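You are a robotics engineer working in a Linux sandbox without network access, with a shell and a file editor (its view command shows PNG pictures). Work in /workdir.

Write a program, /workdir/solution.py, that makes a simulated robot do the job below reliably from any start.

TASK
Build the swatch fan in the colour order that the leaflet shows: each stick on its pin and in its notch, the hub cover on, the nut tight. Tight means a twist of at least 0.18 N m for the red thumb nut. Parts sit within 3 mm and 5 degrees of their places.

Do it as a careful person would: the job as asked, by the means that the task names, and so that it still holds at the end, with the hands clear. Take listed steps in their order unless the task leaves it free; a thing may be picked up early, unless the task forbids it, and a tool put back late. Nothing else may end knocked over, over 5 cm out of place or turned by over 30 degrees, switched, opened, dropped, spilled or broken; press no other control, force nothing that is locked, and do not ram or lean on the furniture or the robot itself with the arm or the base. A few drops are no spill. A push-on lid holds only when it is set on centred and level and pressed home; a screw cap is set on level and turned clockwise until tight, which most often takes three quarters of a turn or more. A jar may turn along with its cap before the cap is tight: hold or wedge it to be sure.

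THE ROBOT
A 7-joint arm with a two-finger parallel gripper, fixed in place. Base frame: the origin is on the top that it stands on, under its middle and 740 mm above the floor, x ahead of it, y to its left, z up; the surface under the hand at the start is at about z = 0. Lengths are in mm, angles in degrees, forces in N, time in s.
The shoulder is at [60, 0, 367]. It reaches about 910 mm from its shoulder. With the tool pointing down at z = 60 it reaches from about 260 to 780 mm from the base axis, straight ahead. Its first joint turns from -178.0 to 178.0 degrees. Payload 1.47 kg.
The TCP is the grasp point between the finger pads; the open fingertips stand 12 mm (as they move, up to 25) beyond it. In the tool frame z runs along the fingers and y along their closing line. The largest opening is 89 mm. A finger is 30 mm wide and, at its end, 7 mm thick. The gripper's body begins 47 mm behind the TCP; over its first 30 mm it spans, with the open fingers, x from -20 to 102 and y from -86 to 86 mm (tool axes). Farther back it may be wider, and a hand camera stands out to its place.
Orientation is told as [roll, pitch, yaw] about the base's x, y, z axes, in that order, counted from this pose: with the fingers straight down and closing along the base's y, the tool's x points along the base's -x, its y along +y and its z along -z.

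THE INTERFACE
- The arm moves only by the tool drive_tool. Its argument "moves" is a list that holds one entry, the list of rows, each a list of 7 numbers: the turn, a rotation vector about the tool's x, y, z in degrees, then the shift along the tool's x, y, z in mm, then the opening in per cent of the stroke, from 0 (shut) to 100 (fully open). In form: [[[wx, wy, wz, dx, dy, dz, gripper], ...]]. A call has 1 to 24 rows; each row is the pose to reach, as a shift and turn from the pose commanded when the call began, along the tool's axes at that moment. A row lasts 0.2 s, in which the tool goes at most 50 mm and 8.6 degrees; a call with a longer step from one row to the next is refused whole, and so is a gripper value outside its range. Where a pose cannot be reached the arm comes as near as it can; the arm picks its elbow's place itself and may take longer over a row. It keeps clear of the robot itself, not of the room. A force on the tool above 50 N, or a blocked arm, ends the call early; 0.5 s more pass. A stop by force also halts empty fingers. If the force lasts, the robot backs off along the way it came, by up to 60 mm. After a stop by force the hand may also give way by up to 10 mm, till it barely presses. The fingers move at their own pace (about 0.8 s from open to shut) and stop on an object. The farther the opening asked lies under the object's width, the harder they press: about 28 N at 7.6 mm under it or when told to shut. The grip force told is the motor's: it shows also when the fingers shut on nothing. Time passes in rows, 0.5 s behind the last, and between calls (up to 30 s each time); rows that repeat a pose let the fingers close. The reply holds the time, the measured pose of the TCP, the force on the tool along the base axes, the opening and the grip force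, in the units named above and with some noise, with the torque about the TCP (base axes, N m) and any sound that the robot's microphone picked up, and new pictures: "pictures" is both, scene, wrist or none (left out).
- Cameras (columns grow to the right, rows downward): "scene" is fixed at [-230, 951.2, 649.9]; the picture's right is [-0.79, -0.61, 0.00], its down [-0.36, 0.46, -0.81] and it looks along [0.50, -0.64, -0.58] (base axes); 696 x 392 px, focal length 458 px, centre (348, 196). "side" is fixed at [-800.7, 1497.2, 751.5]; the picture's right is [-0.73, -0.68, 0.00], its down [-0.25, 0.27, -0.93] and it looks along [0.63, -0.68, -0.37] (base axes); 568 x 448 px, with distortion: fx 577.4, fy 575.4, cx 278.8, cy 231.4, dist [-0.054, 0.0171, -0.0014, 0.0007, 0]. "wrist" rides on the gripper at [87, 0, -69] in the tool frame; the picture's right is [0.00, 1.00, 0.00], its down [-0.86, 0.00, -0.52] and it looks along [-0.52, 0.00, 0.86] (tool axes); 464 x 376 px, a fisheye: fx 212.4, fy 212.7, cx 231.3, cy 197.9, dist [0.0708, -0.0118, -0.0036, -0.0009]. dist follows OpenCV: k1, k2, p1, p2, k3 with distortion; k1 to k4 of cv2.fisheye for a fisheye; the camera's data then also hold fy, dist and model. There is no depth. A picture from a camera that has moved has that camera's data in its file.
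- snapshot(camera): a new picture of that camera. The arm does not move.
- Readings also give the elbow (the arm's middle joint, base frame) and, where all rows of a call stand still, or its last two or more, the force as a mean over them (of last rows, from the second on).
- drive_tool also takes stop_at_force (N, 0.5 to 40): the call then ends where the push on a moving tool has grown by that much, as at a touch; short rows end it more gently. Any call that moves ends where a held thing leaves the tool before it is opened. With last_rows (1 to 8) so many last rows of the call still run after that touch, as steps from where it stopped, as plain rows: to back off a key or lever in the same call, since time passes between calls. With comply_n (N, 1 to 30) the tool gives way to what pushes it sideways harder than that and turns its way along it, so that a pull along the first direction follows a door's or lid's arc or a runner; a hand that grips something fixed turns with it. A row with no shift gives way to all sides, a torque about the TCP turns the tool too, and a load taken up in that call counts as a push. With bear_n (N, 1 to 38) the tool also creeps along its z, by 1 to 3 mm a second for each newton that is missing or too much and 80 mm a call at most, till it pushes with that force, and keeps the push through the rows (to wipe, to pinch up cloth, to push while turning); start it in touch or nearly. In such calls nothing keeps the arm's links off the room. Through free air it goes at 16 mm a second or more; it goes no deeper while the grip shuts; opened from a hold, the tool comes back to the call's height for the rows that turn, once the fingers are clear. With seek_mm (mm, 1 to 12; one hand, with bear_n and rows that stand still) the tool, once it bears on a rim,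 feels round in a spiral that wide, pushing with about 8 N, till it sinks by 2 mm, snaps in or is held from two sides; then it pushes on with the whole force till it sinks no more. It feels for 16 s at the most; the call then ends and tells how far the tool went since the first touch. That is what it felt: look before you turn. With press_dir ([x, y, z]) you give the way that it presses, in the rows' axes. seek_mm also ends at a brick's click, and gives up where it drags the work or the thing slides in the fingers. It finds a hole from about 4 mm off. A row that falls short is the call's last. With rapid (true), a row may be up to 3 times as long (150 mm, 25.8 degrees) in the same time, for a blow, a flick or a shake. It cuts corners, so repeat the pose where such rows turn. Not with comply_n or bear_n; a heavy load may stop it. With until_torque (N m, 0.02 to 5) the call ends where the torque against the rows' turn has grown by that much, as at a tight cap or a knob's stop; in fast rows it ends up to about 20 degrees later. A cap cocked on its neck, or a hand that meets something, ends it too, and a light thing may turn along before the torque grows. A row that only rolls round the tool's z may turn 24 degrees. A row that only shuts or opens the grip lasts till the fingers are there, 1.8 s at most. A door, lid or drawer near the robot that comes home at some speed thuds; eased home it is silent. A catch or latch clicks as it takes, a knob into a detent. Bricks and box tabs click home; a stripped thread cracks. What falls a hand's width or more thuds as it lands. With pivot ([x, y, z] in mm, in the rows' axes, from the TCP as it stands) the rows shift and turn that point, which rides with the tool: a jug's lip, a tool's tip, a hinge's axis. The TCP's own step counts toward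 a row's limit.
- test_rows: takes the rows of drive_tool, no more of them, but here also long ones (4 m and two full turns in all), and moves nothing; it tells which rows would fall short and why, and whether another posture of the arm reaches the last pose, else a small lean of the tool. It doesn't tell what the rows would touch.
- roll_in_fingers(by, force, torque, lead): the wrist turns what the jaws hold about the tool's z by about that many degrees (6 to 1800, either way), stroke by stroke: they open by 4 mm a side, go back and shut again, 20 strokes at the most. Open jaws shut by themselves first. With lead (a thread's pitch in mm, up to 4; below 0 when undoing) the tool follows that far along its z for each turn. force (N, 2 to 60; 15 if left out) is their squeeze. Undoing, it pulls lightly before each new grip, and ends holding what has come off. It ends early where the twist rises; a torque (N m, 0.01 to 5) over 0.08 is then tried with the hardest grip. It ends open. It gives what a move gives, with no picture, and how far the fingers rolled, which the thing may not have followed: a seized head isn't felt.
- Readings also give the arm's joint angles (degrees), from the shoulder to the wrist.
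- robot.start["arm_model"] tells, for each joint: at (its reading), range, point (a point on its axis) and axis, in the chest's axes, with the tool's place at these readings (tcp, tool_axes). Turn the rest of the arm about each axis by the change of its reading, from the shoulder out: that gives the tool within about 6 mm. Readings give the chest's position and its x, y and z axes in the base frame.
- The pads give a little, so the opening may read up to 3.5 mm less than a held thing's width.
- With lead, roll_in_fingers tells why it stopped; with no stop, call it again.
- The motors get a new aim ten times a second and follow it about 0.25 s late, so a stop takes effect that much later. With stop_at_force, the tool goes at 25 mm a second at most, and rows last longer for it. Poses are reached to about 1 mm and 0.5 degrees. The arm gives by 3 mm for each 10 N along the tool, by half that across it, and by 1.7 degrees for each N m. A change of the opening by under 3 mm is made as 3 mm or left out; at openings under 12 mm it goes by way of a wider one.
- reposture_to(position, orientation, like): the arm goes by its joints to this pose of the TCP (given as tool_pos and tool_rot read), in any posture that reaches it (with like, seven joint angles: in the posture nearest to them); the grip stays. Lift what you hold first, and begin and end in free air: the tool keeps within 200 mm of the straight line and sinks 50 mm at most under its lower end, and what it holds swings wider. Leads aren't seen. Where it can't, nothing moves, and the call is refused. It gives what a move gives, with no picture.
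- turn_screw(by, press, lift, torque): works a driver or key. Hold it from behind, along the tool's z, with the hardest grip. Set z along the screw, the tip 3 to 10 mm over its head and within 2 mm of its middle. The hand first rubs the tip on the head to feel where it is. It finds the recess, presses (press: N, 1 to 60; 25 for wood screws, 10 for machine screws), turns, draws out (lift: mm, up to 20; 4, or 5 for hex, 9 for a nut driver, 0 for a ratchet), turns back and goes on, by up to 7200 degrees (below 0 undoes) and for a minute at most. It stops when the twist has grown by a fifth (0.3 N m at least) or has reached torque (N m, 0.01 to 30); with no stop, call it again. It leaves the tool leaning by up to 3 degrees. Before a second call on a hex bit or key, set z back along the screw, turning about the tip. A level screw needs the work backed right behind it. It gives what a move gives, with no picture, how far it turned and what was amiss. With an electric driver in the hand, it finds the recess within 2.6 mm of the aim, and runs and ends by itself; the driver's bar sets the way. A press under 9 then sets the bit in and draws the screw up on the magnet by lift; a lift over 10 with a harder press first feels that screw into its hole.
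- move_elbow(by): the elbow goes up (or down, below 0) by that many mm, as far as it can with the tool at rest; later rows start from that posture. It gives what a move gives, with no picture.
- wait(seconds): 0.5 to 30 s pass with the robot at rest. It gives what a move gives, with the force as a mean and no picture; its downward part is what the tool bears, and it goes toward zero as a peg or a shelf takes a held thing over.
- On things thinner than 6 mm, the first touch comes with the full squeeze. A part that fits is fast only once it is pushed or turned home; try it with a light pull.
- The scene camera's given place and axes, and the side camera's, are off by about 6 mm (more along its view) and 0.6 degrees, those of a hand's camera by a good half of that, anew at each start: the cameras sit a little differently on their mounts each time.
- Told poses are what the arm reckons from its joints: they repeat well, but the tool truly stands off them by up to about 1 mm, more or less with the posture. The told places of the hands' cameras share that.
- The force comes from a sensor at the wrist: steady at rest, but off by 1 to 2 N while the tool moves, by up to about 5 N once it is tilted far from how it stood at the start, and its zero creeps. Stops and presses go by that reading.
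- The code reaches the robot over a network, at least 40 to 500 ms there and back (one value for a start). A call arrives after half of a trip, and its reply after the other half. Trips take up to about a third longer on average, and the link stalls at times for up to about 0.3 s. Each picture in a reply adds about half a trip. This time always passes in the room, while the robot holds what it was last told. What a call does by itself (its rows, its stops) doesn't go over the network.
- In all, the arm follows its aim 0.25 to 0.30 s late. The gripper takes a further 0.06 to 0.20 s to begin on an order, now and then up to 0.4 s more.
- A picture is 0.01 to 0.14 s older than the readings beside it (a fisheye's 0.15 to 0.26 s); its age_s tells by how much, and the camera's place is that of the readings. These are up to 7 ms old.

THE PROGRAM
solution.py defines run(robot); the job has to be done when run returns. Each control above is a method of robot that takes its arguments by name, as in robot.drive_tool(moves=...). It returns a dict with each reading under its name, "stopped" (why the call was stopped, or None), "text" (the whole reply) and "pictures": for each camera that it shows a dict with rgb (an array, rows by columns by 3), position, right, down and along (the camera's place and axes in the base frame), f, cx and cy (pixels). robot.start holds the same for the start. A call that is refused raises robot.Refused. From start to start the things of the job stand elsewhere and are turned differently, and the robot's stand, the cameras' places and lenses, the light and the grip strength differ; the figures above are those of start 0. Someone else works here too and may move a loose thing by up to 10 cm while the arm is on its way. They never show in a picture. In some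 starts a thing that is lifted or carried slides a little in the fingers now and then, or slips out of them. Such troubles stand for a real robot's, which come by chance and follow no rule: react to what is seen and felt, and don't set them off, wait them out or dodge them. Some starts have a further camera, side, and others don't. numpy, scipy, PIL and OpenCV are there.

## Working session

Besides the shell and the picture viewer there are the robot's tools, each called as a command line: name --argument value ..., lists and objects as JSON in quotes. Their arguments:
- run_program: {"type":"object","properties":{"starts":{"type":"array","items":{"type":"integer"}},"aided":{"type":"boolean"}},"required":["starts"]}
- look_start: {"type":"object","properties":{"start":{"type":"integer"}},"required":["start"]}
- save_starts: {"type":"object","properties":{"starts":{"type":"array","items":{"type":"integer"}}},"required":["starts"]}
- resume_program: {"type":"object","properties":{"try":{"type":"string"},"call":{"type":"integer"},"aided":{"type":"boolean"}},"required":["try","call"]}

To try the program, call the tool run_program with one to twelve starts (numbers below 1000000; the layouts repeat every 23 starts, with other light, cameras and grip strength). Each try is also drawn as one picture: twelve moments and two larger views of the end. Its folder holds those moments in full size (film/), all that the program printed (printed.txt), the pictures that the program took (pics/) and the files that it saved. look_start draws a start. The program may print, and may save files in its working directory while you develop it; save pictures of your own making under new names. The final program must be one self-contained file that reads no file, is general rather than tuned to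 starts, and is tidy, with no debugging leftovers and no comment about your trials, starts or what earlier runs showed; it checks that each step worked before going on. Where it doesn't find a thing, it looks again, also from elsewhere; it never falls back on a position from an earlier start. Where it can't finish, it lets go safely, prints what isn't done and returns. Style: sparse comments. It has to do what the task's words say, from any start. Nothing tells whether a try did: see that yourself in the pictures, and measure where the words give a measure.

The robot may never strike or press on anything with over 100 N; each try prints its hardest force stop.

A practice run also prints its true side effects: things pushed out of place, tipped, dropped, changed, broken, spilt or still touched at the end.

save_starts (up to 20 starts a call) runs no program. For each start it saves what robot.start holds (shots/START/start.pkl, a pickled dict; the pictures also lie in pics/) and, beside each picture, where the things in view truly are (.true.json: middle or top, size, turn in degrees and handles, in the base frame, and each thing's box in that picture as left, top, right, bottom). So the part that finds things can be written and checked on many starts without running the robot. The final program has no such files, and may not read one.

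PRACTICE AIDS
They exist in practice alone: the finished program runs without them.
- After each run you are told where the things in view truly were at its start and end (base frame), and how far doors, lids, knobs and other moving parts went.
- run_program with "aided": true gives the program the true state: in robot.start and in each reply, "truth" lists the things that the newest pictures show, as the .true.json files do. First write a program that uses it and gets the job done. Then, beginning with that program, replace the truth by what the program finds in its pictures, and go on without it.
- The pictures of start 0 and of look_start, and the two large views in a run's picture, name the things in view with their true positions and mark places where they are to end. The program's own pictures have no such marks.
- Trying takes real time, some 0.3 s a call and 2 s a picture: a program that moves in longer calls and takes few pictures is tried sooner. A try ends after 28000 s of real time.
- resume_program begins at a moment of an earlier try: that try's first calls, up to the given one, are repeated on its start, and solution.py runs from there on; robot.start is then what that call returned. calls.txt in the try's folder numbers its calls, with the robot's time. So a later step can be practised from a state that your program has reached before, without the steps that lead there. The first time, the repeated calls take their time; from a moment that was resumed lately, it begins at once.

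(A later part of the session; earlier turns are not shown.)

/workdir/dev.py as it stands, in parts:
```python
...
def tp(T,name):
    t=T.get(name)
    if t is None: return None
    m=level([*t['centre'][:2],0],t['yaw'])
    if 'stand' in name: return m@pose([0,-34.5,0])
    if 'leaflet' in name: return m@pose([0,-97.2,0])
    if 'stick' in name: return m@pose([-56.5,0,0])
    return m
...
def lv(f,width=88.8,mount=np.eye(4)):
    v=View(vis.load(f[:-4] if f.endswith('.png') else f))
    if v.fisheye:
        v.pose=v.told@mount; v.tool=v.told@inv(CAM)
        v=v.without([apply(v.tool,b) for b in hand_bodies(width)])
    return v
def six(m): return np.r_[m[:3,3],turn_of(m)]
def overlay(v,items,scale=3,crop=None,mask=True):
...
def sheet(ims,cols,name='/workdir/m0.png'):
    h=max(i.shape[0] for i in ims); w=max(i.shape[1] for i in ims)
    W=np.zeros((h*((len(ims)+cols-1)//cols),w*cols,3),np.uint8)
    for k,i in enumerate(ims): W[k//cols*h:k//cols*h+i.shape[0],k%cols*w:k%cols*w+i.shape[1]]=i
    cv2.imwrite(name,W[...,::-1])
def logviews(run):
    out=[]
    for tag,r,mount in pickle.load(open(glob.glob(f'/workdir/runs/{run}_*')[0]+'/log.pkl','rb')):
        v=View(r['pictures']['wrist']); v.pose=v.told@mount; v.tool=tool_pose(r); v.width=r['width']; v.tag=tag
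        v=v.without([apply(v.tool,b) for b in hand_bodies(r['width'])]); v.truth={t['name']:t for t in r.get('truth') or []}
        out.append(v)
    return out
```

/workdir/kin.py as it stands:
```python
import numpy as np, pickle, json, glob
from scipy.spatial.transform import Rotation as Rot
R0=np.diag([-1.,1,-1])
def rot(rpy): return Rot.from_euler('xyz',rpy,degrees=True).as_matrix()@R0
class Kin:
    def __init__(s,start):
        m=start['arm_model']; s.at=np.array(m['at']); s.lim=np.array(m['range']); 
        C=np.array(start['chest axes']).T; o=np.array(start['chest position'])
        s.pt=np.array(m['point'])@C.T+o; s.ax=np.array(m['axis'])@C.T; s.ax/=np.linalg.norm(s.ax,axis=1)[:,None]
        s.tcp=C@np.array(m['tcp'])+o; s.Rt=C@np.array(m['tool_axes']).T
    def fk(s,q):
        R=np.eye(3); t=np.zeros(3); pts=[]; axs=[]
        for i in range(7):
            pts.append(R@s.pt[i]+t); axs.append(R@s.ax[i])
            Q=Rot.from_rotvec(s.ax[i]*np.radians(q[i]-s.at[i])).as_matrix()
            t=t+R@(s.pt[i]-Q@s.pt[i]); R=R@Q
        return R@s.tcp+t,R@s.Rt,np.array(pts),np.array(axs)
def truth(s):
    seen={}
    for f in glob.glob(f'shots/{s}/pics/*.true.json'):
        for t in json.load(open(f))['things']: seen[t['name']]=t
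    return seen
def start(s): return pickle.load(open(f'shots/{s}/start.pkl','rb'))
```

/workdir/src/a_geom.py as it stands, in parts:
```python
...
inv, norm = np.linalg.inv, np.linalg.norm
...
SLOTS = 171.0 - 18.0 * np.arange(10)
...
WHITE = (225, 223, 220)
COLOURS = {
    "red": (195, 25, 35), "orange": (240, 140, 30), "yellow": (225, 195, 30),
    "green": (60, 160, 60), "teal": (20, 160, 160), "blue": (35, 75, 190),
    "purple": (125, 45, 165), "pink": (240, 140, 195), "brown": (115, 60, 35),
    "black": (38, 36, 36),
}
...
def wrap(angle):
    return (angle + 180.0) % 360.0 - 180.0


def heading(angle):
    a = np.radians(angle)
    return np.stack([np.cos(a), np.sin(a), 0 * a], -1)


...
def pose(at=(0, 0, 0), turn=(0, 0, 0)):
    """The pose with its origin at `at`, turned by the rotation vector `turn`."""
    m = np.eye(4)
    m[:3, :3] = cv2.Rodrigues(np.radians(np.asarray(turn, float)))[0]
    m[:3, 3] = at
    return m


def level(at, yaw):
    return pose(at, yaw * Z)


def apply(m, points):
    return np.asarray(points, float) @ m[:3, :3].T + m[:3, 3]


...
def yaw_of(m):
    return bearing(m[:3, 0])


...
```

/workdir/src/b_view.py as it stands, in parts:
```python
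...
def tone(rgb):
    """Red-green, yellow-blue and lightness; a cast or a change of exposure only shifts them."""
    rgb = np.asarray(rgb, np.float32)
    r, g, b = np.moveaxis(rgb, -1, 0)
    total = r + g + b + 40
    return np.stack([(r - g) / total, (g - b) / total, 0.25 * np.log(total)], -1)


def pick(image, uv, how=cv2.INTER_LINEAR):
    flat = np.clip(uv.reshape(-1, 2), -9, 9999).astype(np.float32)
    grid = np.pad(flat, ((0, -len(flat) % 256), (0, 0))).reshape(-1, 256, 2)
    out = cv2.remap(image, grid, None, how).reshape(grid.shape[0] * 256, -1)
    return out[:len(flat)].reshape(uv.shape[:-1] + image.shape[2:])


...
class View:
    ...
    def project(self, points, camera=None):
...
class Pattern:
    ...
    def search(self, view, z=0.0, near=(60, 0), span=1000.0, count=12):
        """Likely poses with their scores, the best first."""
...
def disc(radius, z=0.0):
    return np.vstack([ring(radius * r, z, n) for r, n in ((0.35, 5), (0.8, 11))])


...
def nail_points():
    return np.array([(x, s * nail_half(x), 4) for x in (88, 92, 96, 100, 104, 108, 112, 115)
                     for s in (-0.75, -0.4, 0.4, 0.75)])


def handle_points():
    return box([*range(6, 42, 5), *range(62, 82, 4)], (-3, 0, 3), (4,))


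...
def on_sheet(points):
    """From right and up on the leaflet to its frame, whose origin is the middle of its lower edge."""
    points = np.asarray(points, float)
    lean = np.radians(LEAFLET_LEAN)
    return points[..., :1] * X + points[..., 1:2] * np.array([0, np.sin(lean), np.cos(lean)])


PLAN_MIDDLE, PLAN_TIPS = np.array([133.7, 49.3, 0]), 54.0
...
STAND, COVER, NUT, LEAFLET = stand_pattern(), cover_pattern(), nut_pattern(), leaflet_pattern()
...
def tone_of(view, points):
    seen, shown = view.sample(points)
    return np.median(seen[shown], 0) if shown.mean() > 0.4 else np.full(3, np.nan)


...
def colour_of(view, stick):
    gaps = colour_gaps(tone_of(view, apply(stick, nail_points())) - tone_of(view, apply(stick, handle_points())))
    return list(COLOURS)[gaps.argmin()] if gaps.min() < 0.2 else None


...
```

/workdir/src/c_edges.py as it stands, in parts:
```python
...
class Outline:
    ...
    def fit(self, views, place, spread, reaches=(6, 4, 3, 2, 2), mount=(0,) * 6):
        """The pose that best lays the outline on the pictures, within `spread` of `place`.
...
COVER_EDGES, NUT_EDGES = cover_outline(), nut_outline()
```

View /workdir/m0.png

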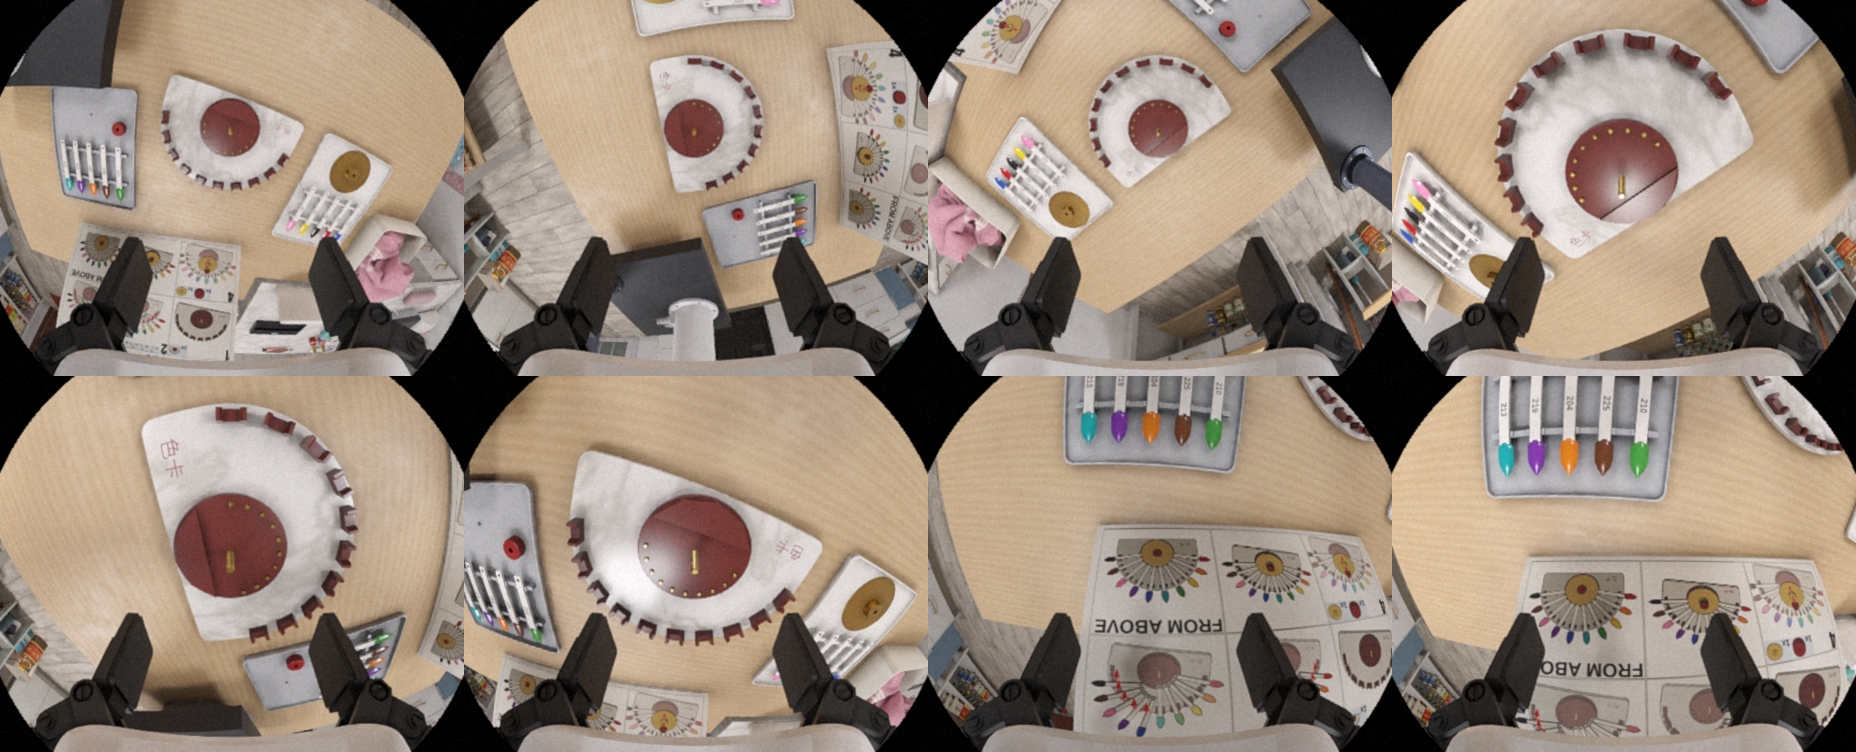

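```bash
cd /workdir; cat > t4.py <<'E'
from dev import *
V=logviews('009'); T={}
for v in V[:8]: T.update(v.truth)
print({k:(t.get('size'),t['centre']) for k,t in T.items() if 'tray' in k or 'cover' in k or 'nut' in k or 'red' in k})
W=[(v,tp(T,'swatch fan leaflet')) for v in V[6:8]]
t0=tp(truth(0),'swatch fan leaflet')
W+=[(lv(f'runs/004_start0/pics/{n}_wrist'),t0) for n in ('001','002','003','005','006','007','009')]
ims=[]
for v,t in W:
    f=LEAFLET.search(v,0,apply(t,LEAFLET.eye),80)
    if not f: continue
    s,p=f[0]; print('%.2f'%s,six(inv(t)@p)[[0,1,5]],'dist',norm(apply(t,LEAFLET.eye)-v.pose[:3,3]).round())
    if s<.8: continue
    g=np.stack(np.meshgrid(np.arange(-75,75,.25),np.arange(75,-25,-.25)),-1)
    im=pick(v.rgb,v.project(apply(p,on_sheet(g+PLAN_MIDDLE[:2]))),cv2.INTER_CUBIC).clip(0,255).astype(np.uint8).copy()
    o=[]
    for a in SLOTS:
        c=PLAN_TIPS*heading(a); cv2.circle(im,(int((c[0]+75)*4),int((75-c[1])*4)),7,(255,255,255),1)
        spot = PLAN_MIDDLE + c + disc(2.2)
        paper = PLAN_MIDDLE + np.vstack([r * heading(a + np.array([-9, 9])) for r in (53, 57, 61)])
        tip, white = (tone_of(v, apply(p, on_sheet(q))) for q in (spot, paper)); o.append(tip-white)
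    print(np.array(o).T); ims.append(im)
print((tone(list(COLOURS.values()))-tone(WHITE)).T)
sheet(ims,3)
print('sticks')
for tag in ('red over','green over','blue over','teal over'):
    v=[v for v in V if v.tag==tag][0]
    for c in COLOURS:
        if c+' swatch stick' in v.truth and v.truth[c+' swatch stick']['centre'][2]<20:
            st=pose(14*Z)@tp(v.truth,c+' swatch stick'); print(tag,c,tone_of(v,apply(st,nail_points()))-tone_of(v,apply(st,handle_points())),colour_of(v,st))
E
python t4.py
```

```text
{'red swatch stick': ([125.0, 18.0, 6.0], [324.0, 701.0, 17.0]), 'hub cover': ([100.0, 95.0, 16.0], [203.0, 679.0, 12.0]), 'red thumb nut': ([26.0, 26.0, 14.0], [221.0, 206.0, 11.0]), 'white swatch tray': ([200.0, 260.0, 17.0], [277.0, 672.0, 9.0]), 'grey swatch tray': ([200.0, 260.0, 17.0], [277.0, 140.0, 9.0])}
0.92 [ 0.31  0.2  -0.12] dist 246.0
[[ 0.26  0.2   0.06 -0.15 -0.2  -0.04  0.1   0.15  0.08  0.02]
 [-0.01  0.09  0.2   0.16 -0.01 -0.2  -0.18 -0.06  0.02 -0.01]
 [-0.23 -0.16 -0.12 -0.24 -0.2  -0.23 -0.21 -0.1  -0.26 -0.31]]
0.93 [ 0.34 -0.87 -0.  ] dist 240.0
[[ 0.3   0.22  0.07 -0.16 -0.2  -0.05  0.1   0.17  0.09  0.  ]
 [-0.01  0.09  0.2   0.16  0.   -0.2  -0.19 -0.07  0.02 -0.  ]
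 [-0.24 -0.16 -0.12 -0.25 -0.2  -0.24 -0.23 -0.09 -0.26 -0.3 ]]
0.93 [0.14 3.54 0.5 ] dist 338.0
[[ 0.25  0.19  0.05 -0.13 -0.16 -0.03  0.07  0.11  0.06  0.01]
 [-0.01  0.09  0.18  0.12  0.   -0.14 -0.12 -0.04  0.02 -0.  ]
 [-0.21 -0.16 -0.11 -0.22 -0.18 -0.2  -0.18 -0.09 -0.23 -0.28]]
0.87 [-0.13  3.79  0.87] dist 169.0
[[ 0.31  0.23  0.06 -0.17 -0.22 -0.05  0.11  0.16  0.08  0.01]
 [-0.01  0.1   0.23  0.17 -0.   -0.22 -0.2  -0.07  0.02 -0.01]
 [-0.22 -0.15 -0.11 -0.23 -0.18 -0.21 -0.21 -0.1  -0.26 -0.3 ]]
0.92 [-0.22  2.93  0.5 ] dist 213.0
[[ 0.32  0.24  0.06 -0.11 -0.11 -0.02  0.05  0.09  0.06  0.01]
 [-0.01  0.11  0.19  0.11  0.   -0.09 -0.09 -0.04  0.02 -0.  ]
 [-0.23 -0.17 -0.12 -0.21 -0.15 -0.14 -0.15 -0.08 -0.22 -0.27]]
0.75 [3.34 9.39 4.75] dist 310.0
0.65 [ 5.07 21.06  7.  ] dist 349.0
0.93 [-0.63  2.81  0.62] dist 265.0
[[ 0.29  0.22  0.06 -0.14 -0.15 -0.03  0.04  0.09  0.04  0.01]
 [-0.01  0.1   0.21  0.15 -0.   -0.12 -0.08 -0.03  0.02 -0.  ]
 [-0.22 -0.16 -0.11 -0.23 -0.18 -0.18 -0.12 -0.07 -0.19 -0.23]]
0.94 [-1.57  2.96  0.38] dist 231.0
[[ 0.29  0.21  0.06 -0.17 -0.21 -0.04  0.1   0.15  0.09  0.  ]
 [-0.01  0.1   0.21  0.17 -0.   -0.22 -0.18 -0.06  0.02 -0.  ]
 [-0.22 -0.15 -0.12 -0.24 -0.19 -0.22 -0.21 -0.09 -0.26 -0.31]]
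[[ 0.57  0.22  0.06 -0.32 -0.37 -0.12  0.21  0.16  0.22  0.01]
 [-0.04  0.24  0.33  0.31 -0.   -0.34 -0.32 -0.09  0.1  -0.  ]
 [-0.22 -0.11 -0.09 -0.2  -0.16 -0.18 -0.16 -0.04 -0.26 -0.39]]
sticks
red over red [ 0.38 -0.01 -0.18] red
red over orange [nan nan nan] None
red over yellow [ 0.04  0.26 -0.08] yellow
red over green [nan nan nan] None
red over teal [nan nan nan] None
red over blue [-0.06 -0.2  -0.14] blue
red over purple [nan nan nan] None
red over pink [ 0.11 -0.06 -0.04] pink
red over brown [nan nan nan] None
red over black [ 0.01 -0.   -0.33] black
green over orange [ 0.15  0.14 -0.11] orange
green over yellow [nan nan nan] None
green over green [-0.22  0.22 -0.16] green
green over teal [-0.17 -0.01 -0.1 ] None
green over blue [nan nan nan] None
green over purple [ 0.11 -0.19 -0.15] pink
green over pink [nan nan nan] None
green over brown [ 0.15  0.06 -0.23] brown
green over black [nan nan nan] None
blue over orange [nan nan nan] None
blue over yellow [ 0.03  0.24 -0.07] yellow
blue over blue [-0.06 -0.23 -0.15] blue
blue over purple [nan nan nan] None
blue over pink [nan nan nan] None
blue over brown [nan nan nan] None
blue over black [ 0.01 -0.   -0.34] black
teal over orange [ 0.18  0.17 -0.11] orange
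teal over yellow [nan nan nan] None
teal over teal [-0.31 -0.02 -0.1 ] teal
teal over blue [nan nan nan] None
teal over purple [ 0.15 -0.26 -0.12] purple
teal over pink [nan nan nan] None
teal over brown [ 0.1   0.04 -0.21] brown
teal over black [nan nan nan] None
```

View /workdir/m0.png

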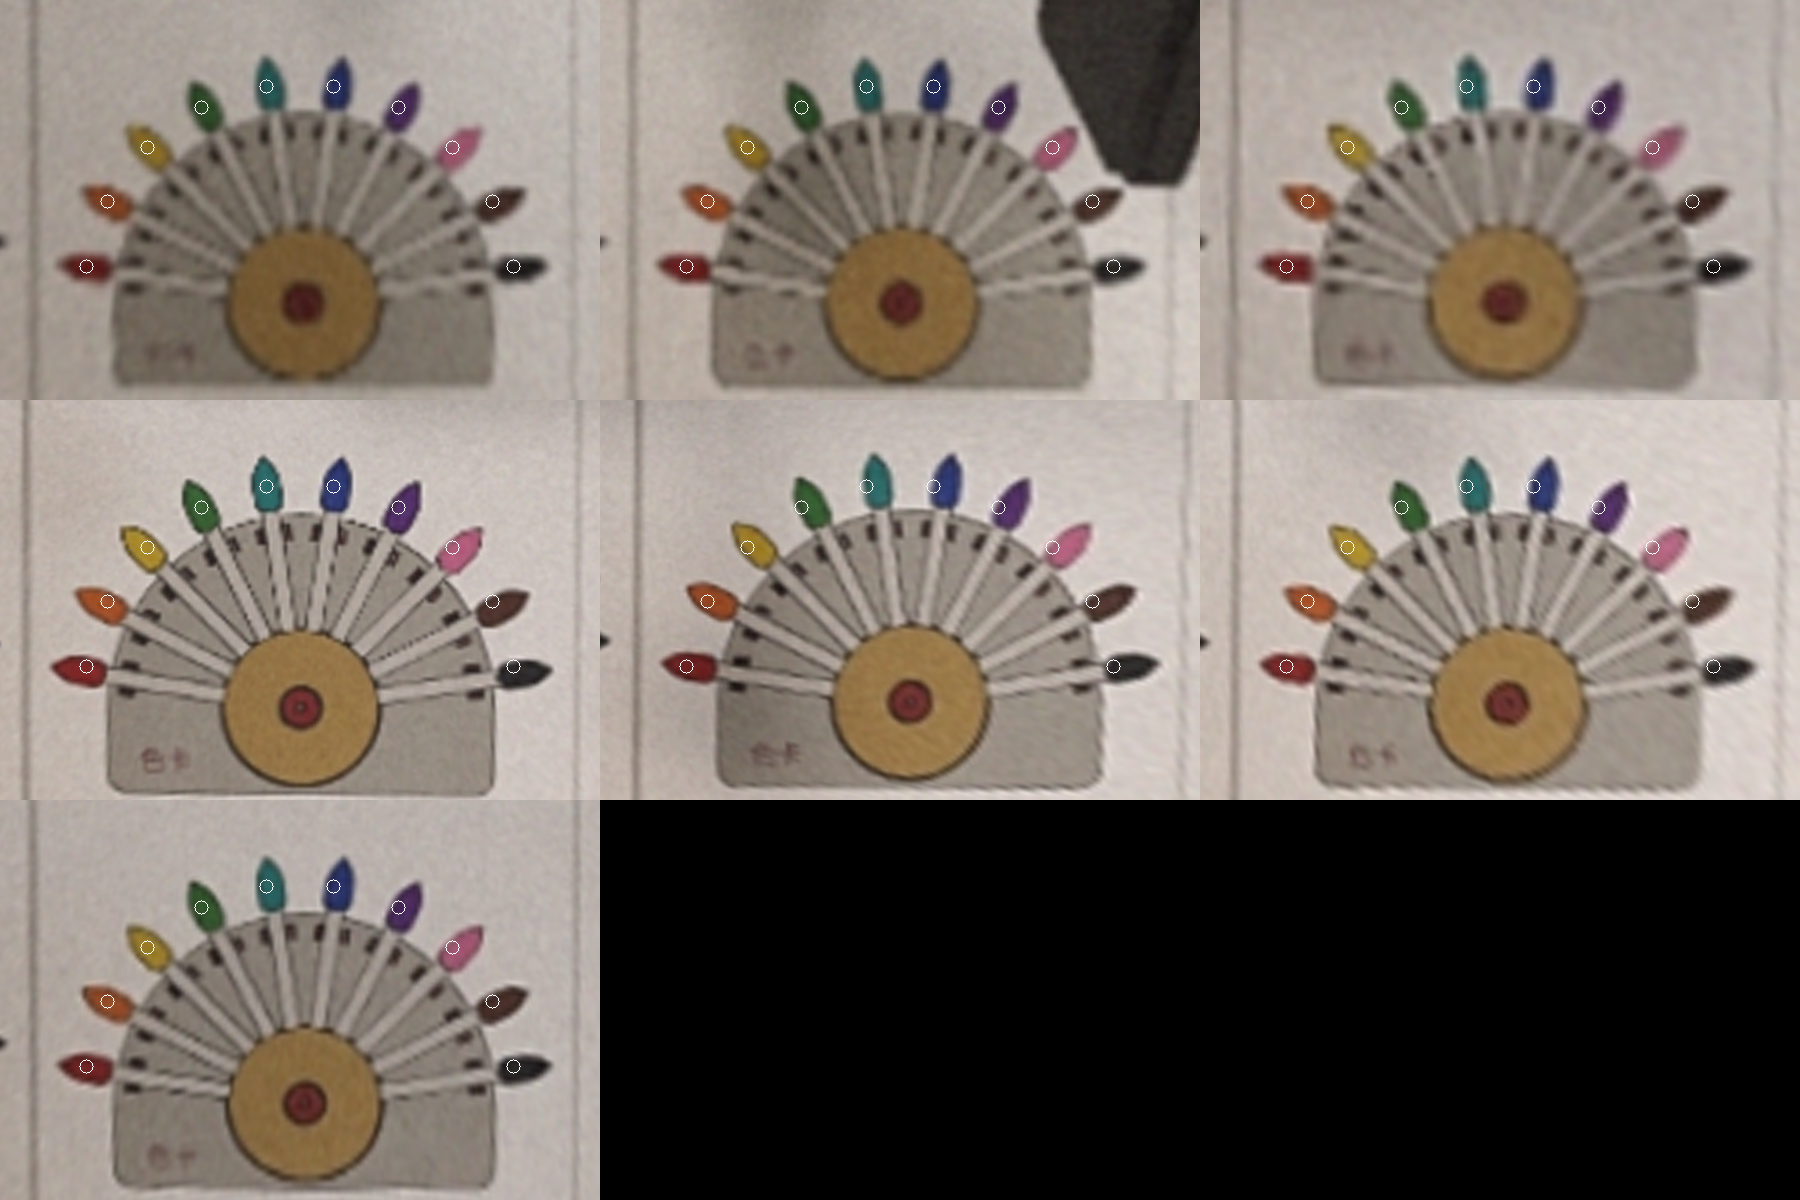

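```bash
cd /workdir; cat > t5.py <<'E'
from dev import *
T=truth(0); t=tp(T,'hub cover'); print(T['hub cover'],T['red thumb nut'])
print([(s,truth(s).get('hub cover',{}).get('size'),round(wrap(truth(s).get('hub cover',{}).get('yaw',0)-truth(s).get('white swatch tray',{}).get('yaw',0)))) for s in range(23)])
ims=[]
def rect(v,place,z,h=60,res=.25):
    g=np.stack(np.meshgrid(np.arange(-h,h,res),np.arange(h,-h,-res),[z]),-1)[:,:,0]
    return pick(v.rgb,v.project(apply(place,g)),cv2.INTER_CUBIC).clip(0,255).astype(np.uint8).copy()
for n in ('018','019','021','022'):
    v=lv(f'runs/004_start0/pics/{n}_wrist'); f=COVER_EDGES.fit([v],pose(4*Z)@t,(4,4,3,.01,.01,.01)); print(six(inv(t)@f.place),f.share)
    im=rect(v,f.place,3)
    for a in range(0,360,10): c=50*heading(a); cv2.circle(im,(int((c[0]+60)*4),int((60-c[1])*4)),1,(0,0,255),-1)
    ims.append(im)
for n in ('018','019','021','022'):
    v=lv(f'runs/004_start0/pics/{n}_wrist'); f=COVER_EDGES.fit([v],pose(4*Z)@t,(4,4,3,.01,.01,.01))
    ims.append(overlay(v,[(COVER_EDGES,f.place)],3,(f.place[:3,3],160,160),False))
sheet(ims,4)
E
python t5.py
```

```text
{'name': 'hub cover', 'centre': [201.0, 626.0, 12.0], 'size': [100.0, 95.0, 16.0], 'yaw': -93.0, 'tilt': 0, 'foot_top_z': [4.0, 20.0], 'box': [238, 301, 296, 349]} {'name': 'red thumb nut', 'centre': [360.0, 218.0, 7.0], 'size': [26.0, 26.0, 14.0], 'yaw': -10.0, 'tilt': 0, 'foot_top_z': [0.0, 14.0], 'box': [336, 182, 347, 192]}
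[(0, [100.0, 95.0, 16.0], -93), (1, [100.0, 95.0, 16.0], -91), (2, [100.0, 95.0, 16.0], 0), (3, [100.0, 95.0, 16.0], 0), (4, [100.0, 95.0, 16.0], 0), (5, [100.0, 95.0, 16.0], -92), (6, [100.0, 95.0, 16.0], 0), (7, [100.0, 95.0, 16.0], -131), (8, [100.0, 95.0, 16.0], 0), (9, [100.0, 95.0, 16.0], -142), (10, [100.0, 95.0, 16.0], 0), (11, [100.0, 95.0, 16.0], -180), (12, [100.0, 95.0, 16.0], -87), (13, [100.0, 95.0, 16.0], 0), (14, [100.0, 95.0, 16.0], -140), (15, [100.0, 95.0, 16.0], -89), (16, [100.0, 95.0, 16.0], 0), (17, [100.0, 95.0, 16.0], 0), (18, [100.0, 95.0, 16.0], -93), (19, [100.0, 95.0, 16.0], -91), (20, [100.0, 95.0, 16.0], 0), (21, [100.0, 95.0, 16.0], 0), (22, [100.0, 95.0, 16.0], -92)]
[-2.05  1.6   4.51  0.   -0.   -0.  ] 0.9222222222222223
[-3.66 -1.88  4.79  0.    0.    0.  ] 0.9555555555555556
[-3.34 -1.11  4.9  -0.    0.   -0.  ] 0.9358974358974359
[ 0.42 -0.06  7.86 -0.    0.   -0.  ] 0.9777777777777777
```

View /workdir/m0.png

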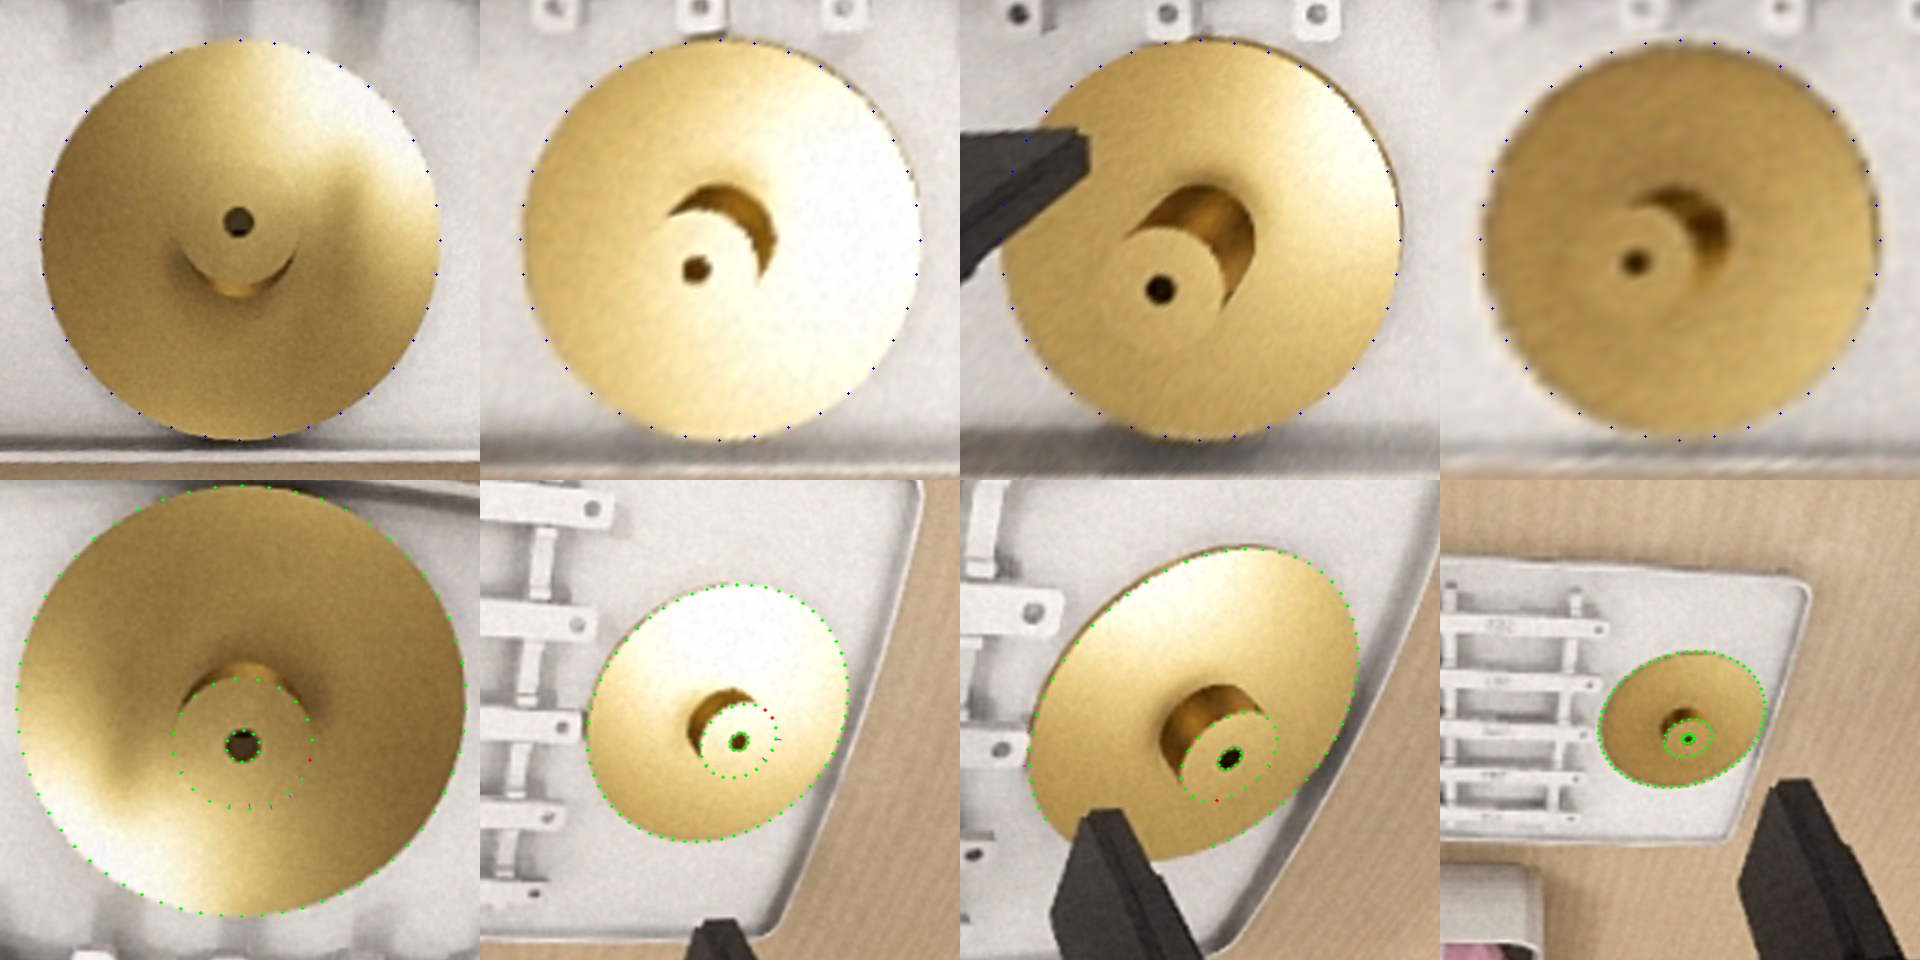

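```bash
cd /workdir; cat > t6.py <<'E'
from dev import *
t={'red':(0.44,-0.02,-0.19),'orange':(0.2,0.16,-0.11),'yellow':(0.04,0.27,-0.08),'green':(-0.23,0.23,-0.16),'teal':(-0.31,-0.02,-0.11),'blue':(-0.07,-0.25,-0.15),'purple':(0.15,-0.26,-0.14),'pink':(0.14,-0.07,-0.04),'brown':(0.14,0.06,-0.22),'black':(0.0,0,-0.33)}
for k,v in t.items():
    a,b,l=np.array(v)+tone(WHITE); tot=np.exp(4*l); g=(tot-40-a*tot+b*tot)/3
    print(k,np.round([g+a*tot,g,g-b*tot]).astype(int).tolist(),end=' ')
print()
for s in range(23):
    T={}
    for r in (s,s+23,s+46): T.update(truth(r))
    o='%2d'%s
    for n,tr in (('red thumb nut','grey swatch tray'),('hub cover','white swatch tray'),('green swatch stick','grey swatch tray'),('blue swatch stick','white swatch tray')):
        if n in T and tr in T: m=inv(level(T[tr]['centre'],T[tr]['yaw']+90))@level(T[n]['centre'],T[n]['yaw']); o+=' | %5.0f %5.0f %3.0f %4.0f'%(*m[:2,3],T[n]['centre'][2],yaw_of(m))
    print(o)
E
python t6.py
```

```text
red [193, 46, 52] orange [225, 133, 58] yellow [220, 198, 57] green [84, 169, 81] teal [43, 183, 190] blue [67, 93, 189] purple [128, 66, 170] pink [232, 146, 186] brown [119, 77, 58] black [50, 50, 49] 
 0 |    99   135   7  -11 |   -75     0  12  -90 |    44    67  17   -0 |    43    68  17   -0
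 1 |    39   130   7  152 |   -75    -1  12  -90 |    44    67  17    0 |    44    68  17    0
 2 |   -47   -34  11  178 |   -75     1  12  -90 |    43    69  17    0 |    43    68  17   -0
 3 |   -52    18  11  -18 |   -75     0  12  -90 |    43    68  17    0 |    44    68  17    0
 4 |   -49   -53  11   -3 |   -74    -1  12  -90 |    45    68  17    0 |    43    68  17   -0
 5 |   -50    29  11  -99 |    44    68  17   -0
 6 |   -74    29  11  113 |   -74    -0  12  -90 |    43    68  17    0 |    43    69  17   -0
 7 |   -84    49  11  159 |    43    69  17    0
 8 |   -75     1  12  -90 |    43    68  17   -0
 9 |   -74    -0  11  -90 |    44    68  17    0
10 |   -75     0  12  -90 |    43    68  17    0
11 |   -78   -56  11 -102 |    44    68  17    0
12
13 |   -75    -1  12  -90 |    43    68  17    0
14 |   -52    61  11 -179 |    43    67  17    0
15 |   -74    53  11 -109 |    43    69  17    0
16 |   -87   -42  11   85 |   -75     1  12  -90 |    43    68  17   -0 |    44    68  17    0
17 |   -54   -69  11  -13 |   -75     1  12  -90 |    44    67  17    0 |    43    68  17    0
18 |   -48    29  11  -99 |    44    69  17   -0
19 |   -52    83  11   82 |    43    68  17    0
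20 |    97   138   7   13 |   -75    -1  12  -90 |    43    68  17    0 |    43    68  17   -0
21 |   -55    67  11  128 |   -74    -1  12  -90 |    43    68  17   -0 |    43    68  17   -0
22
```

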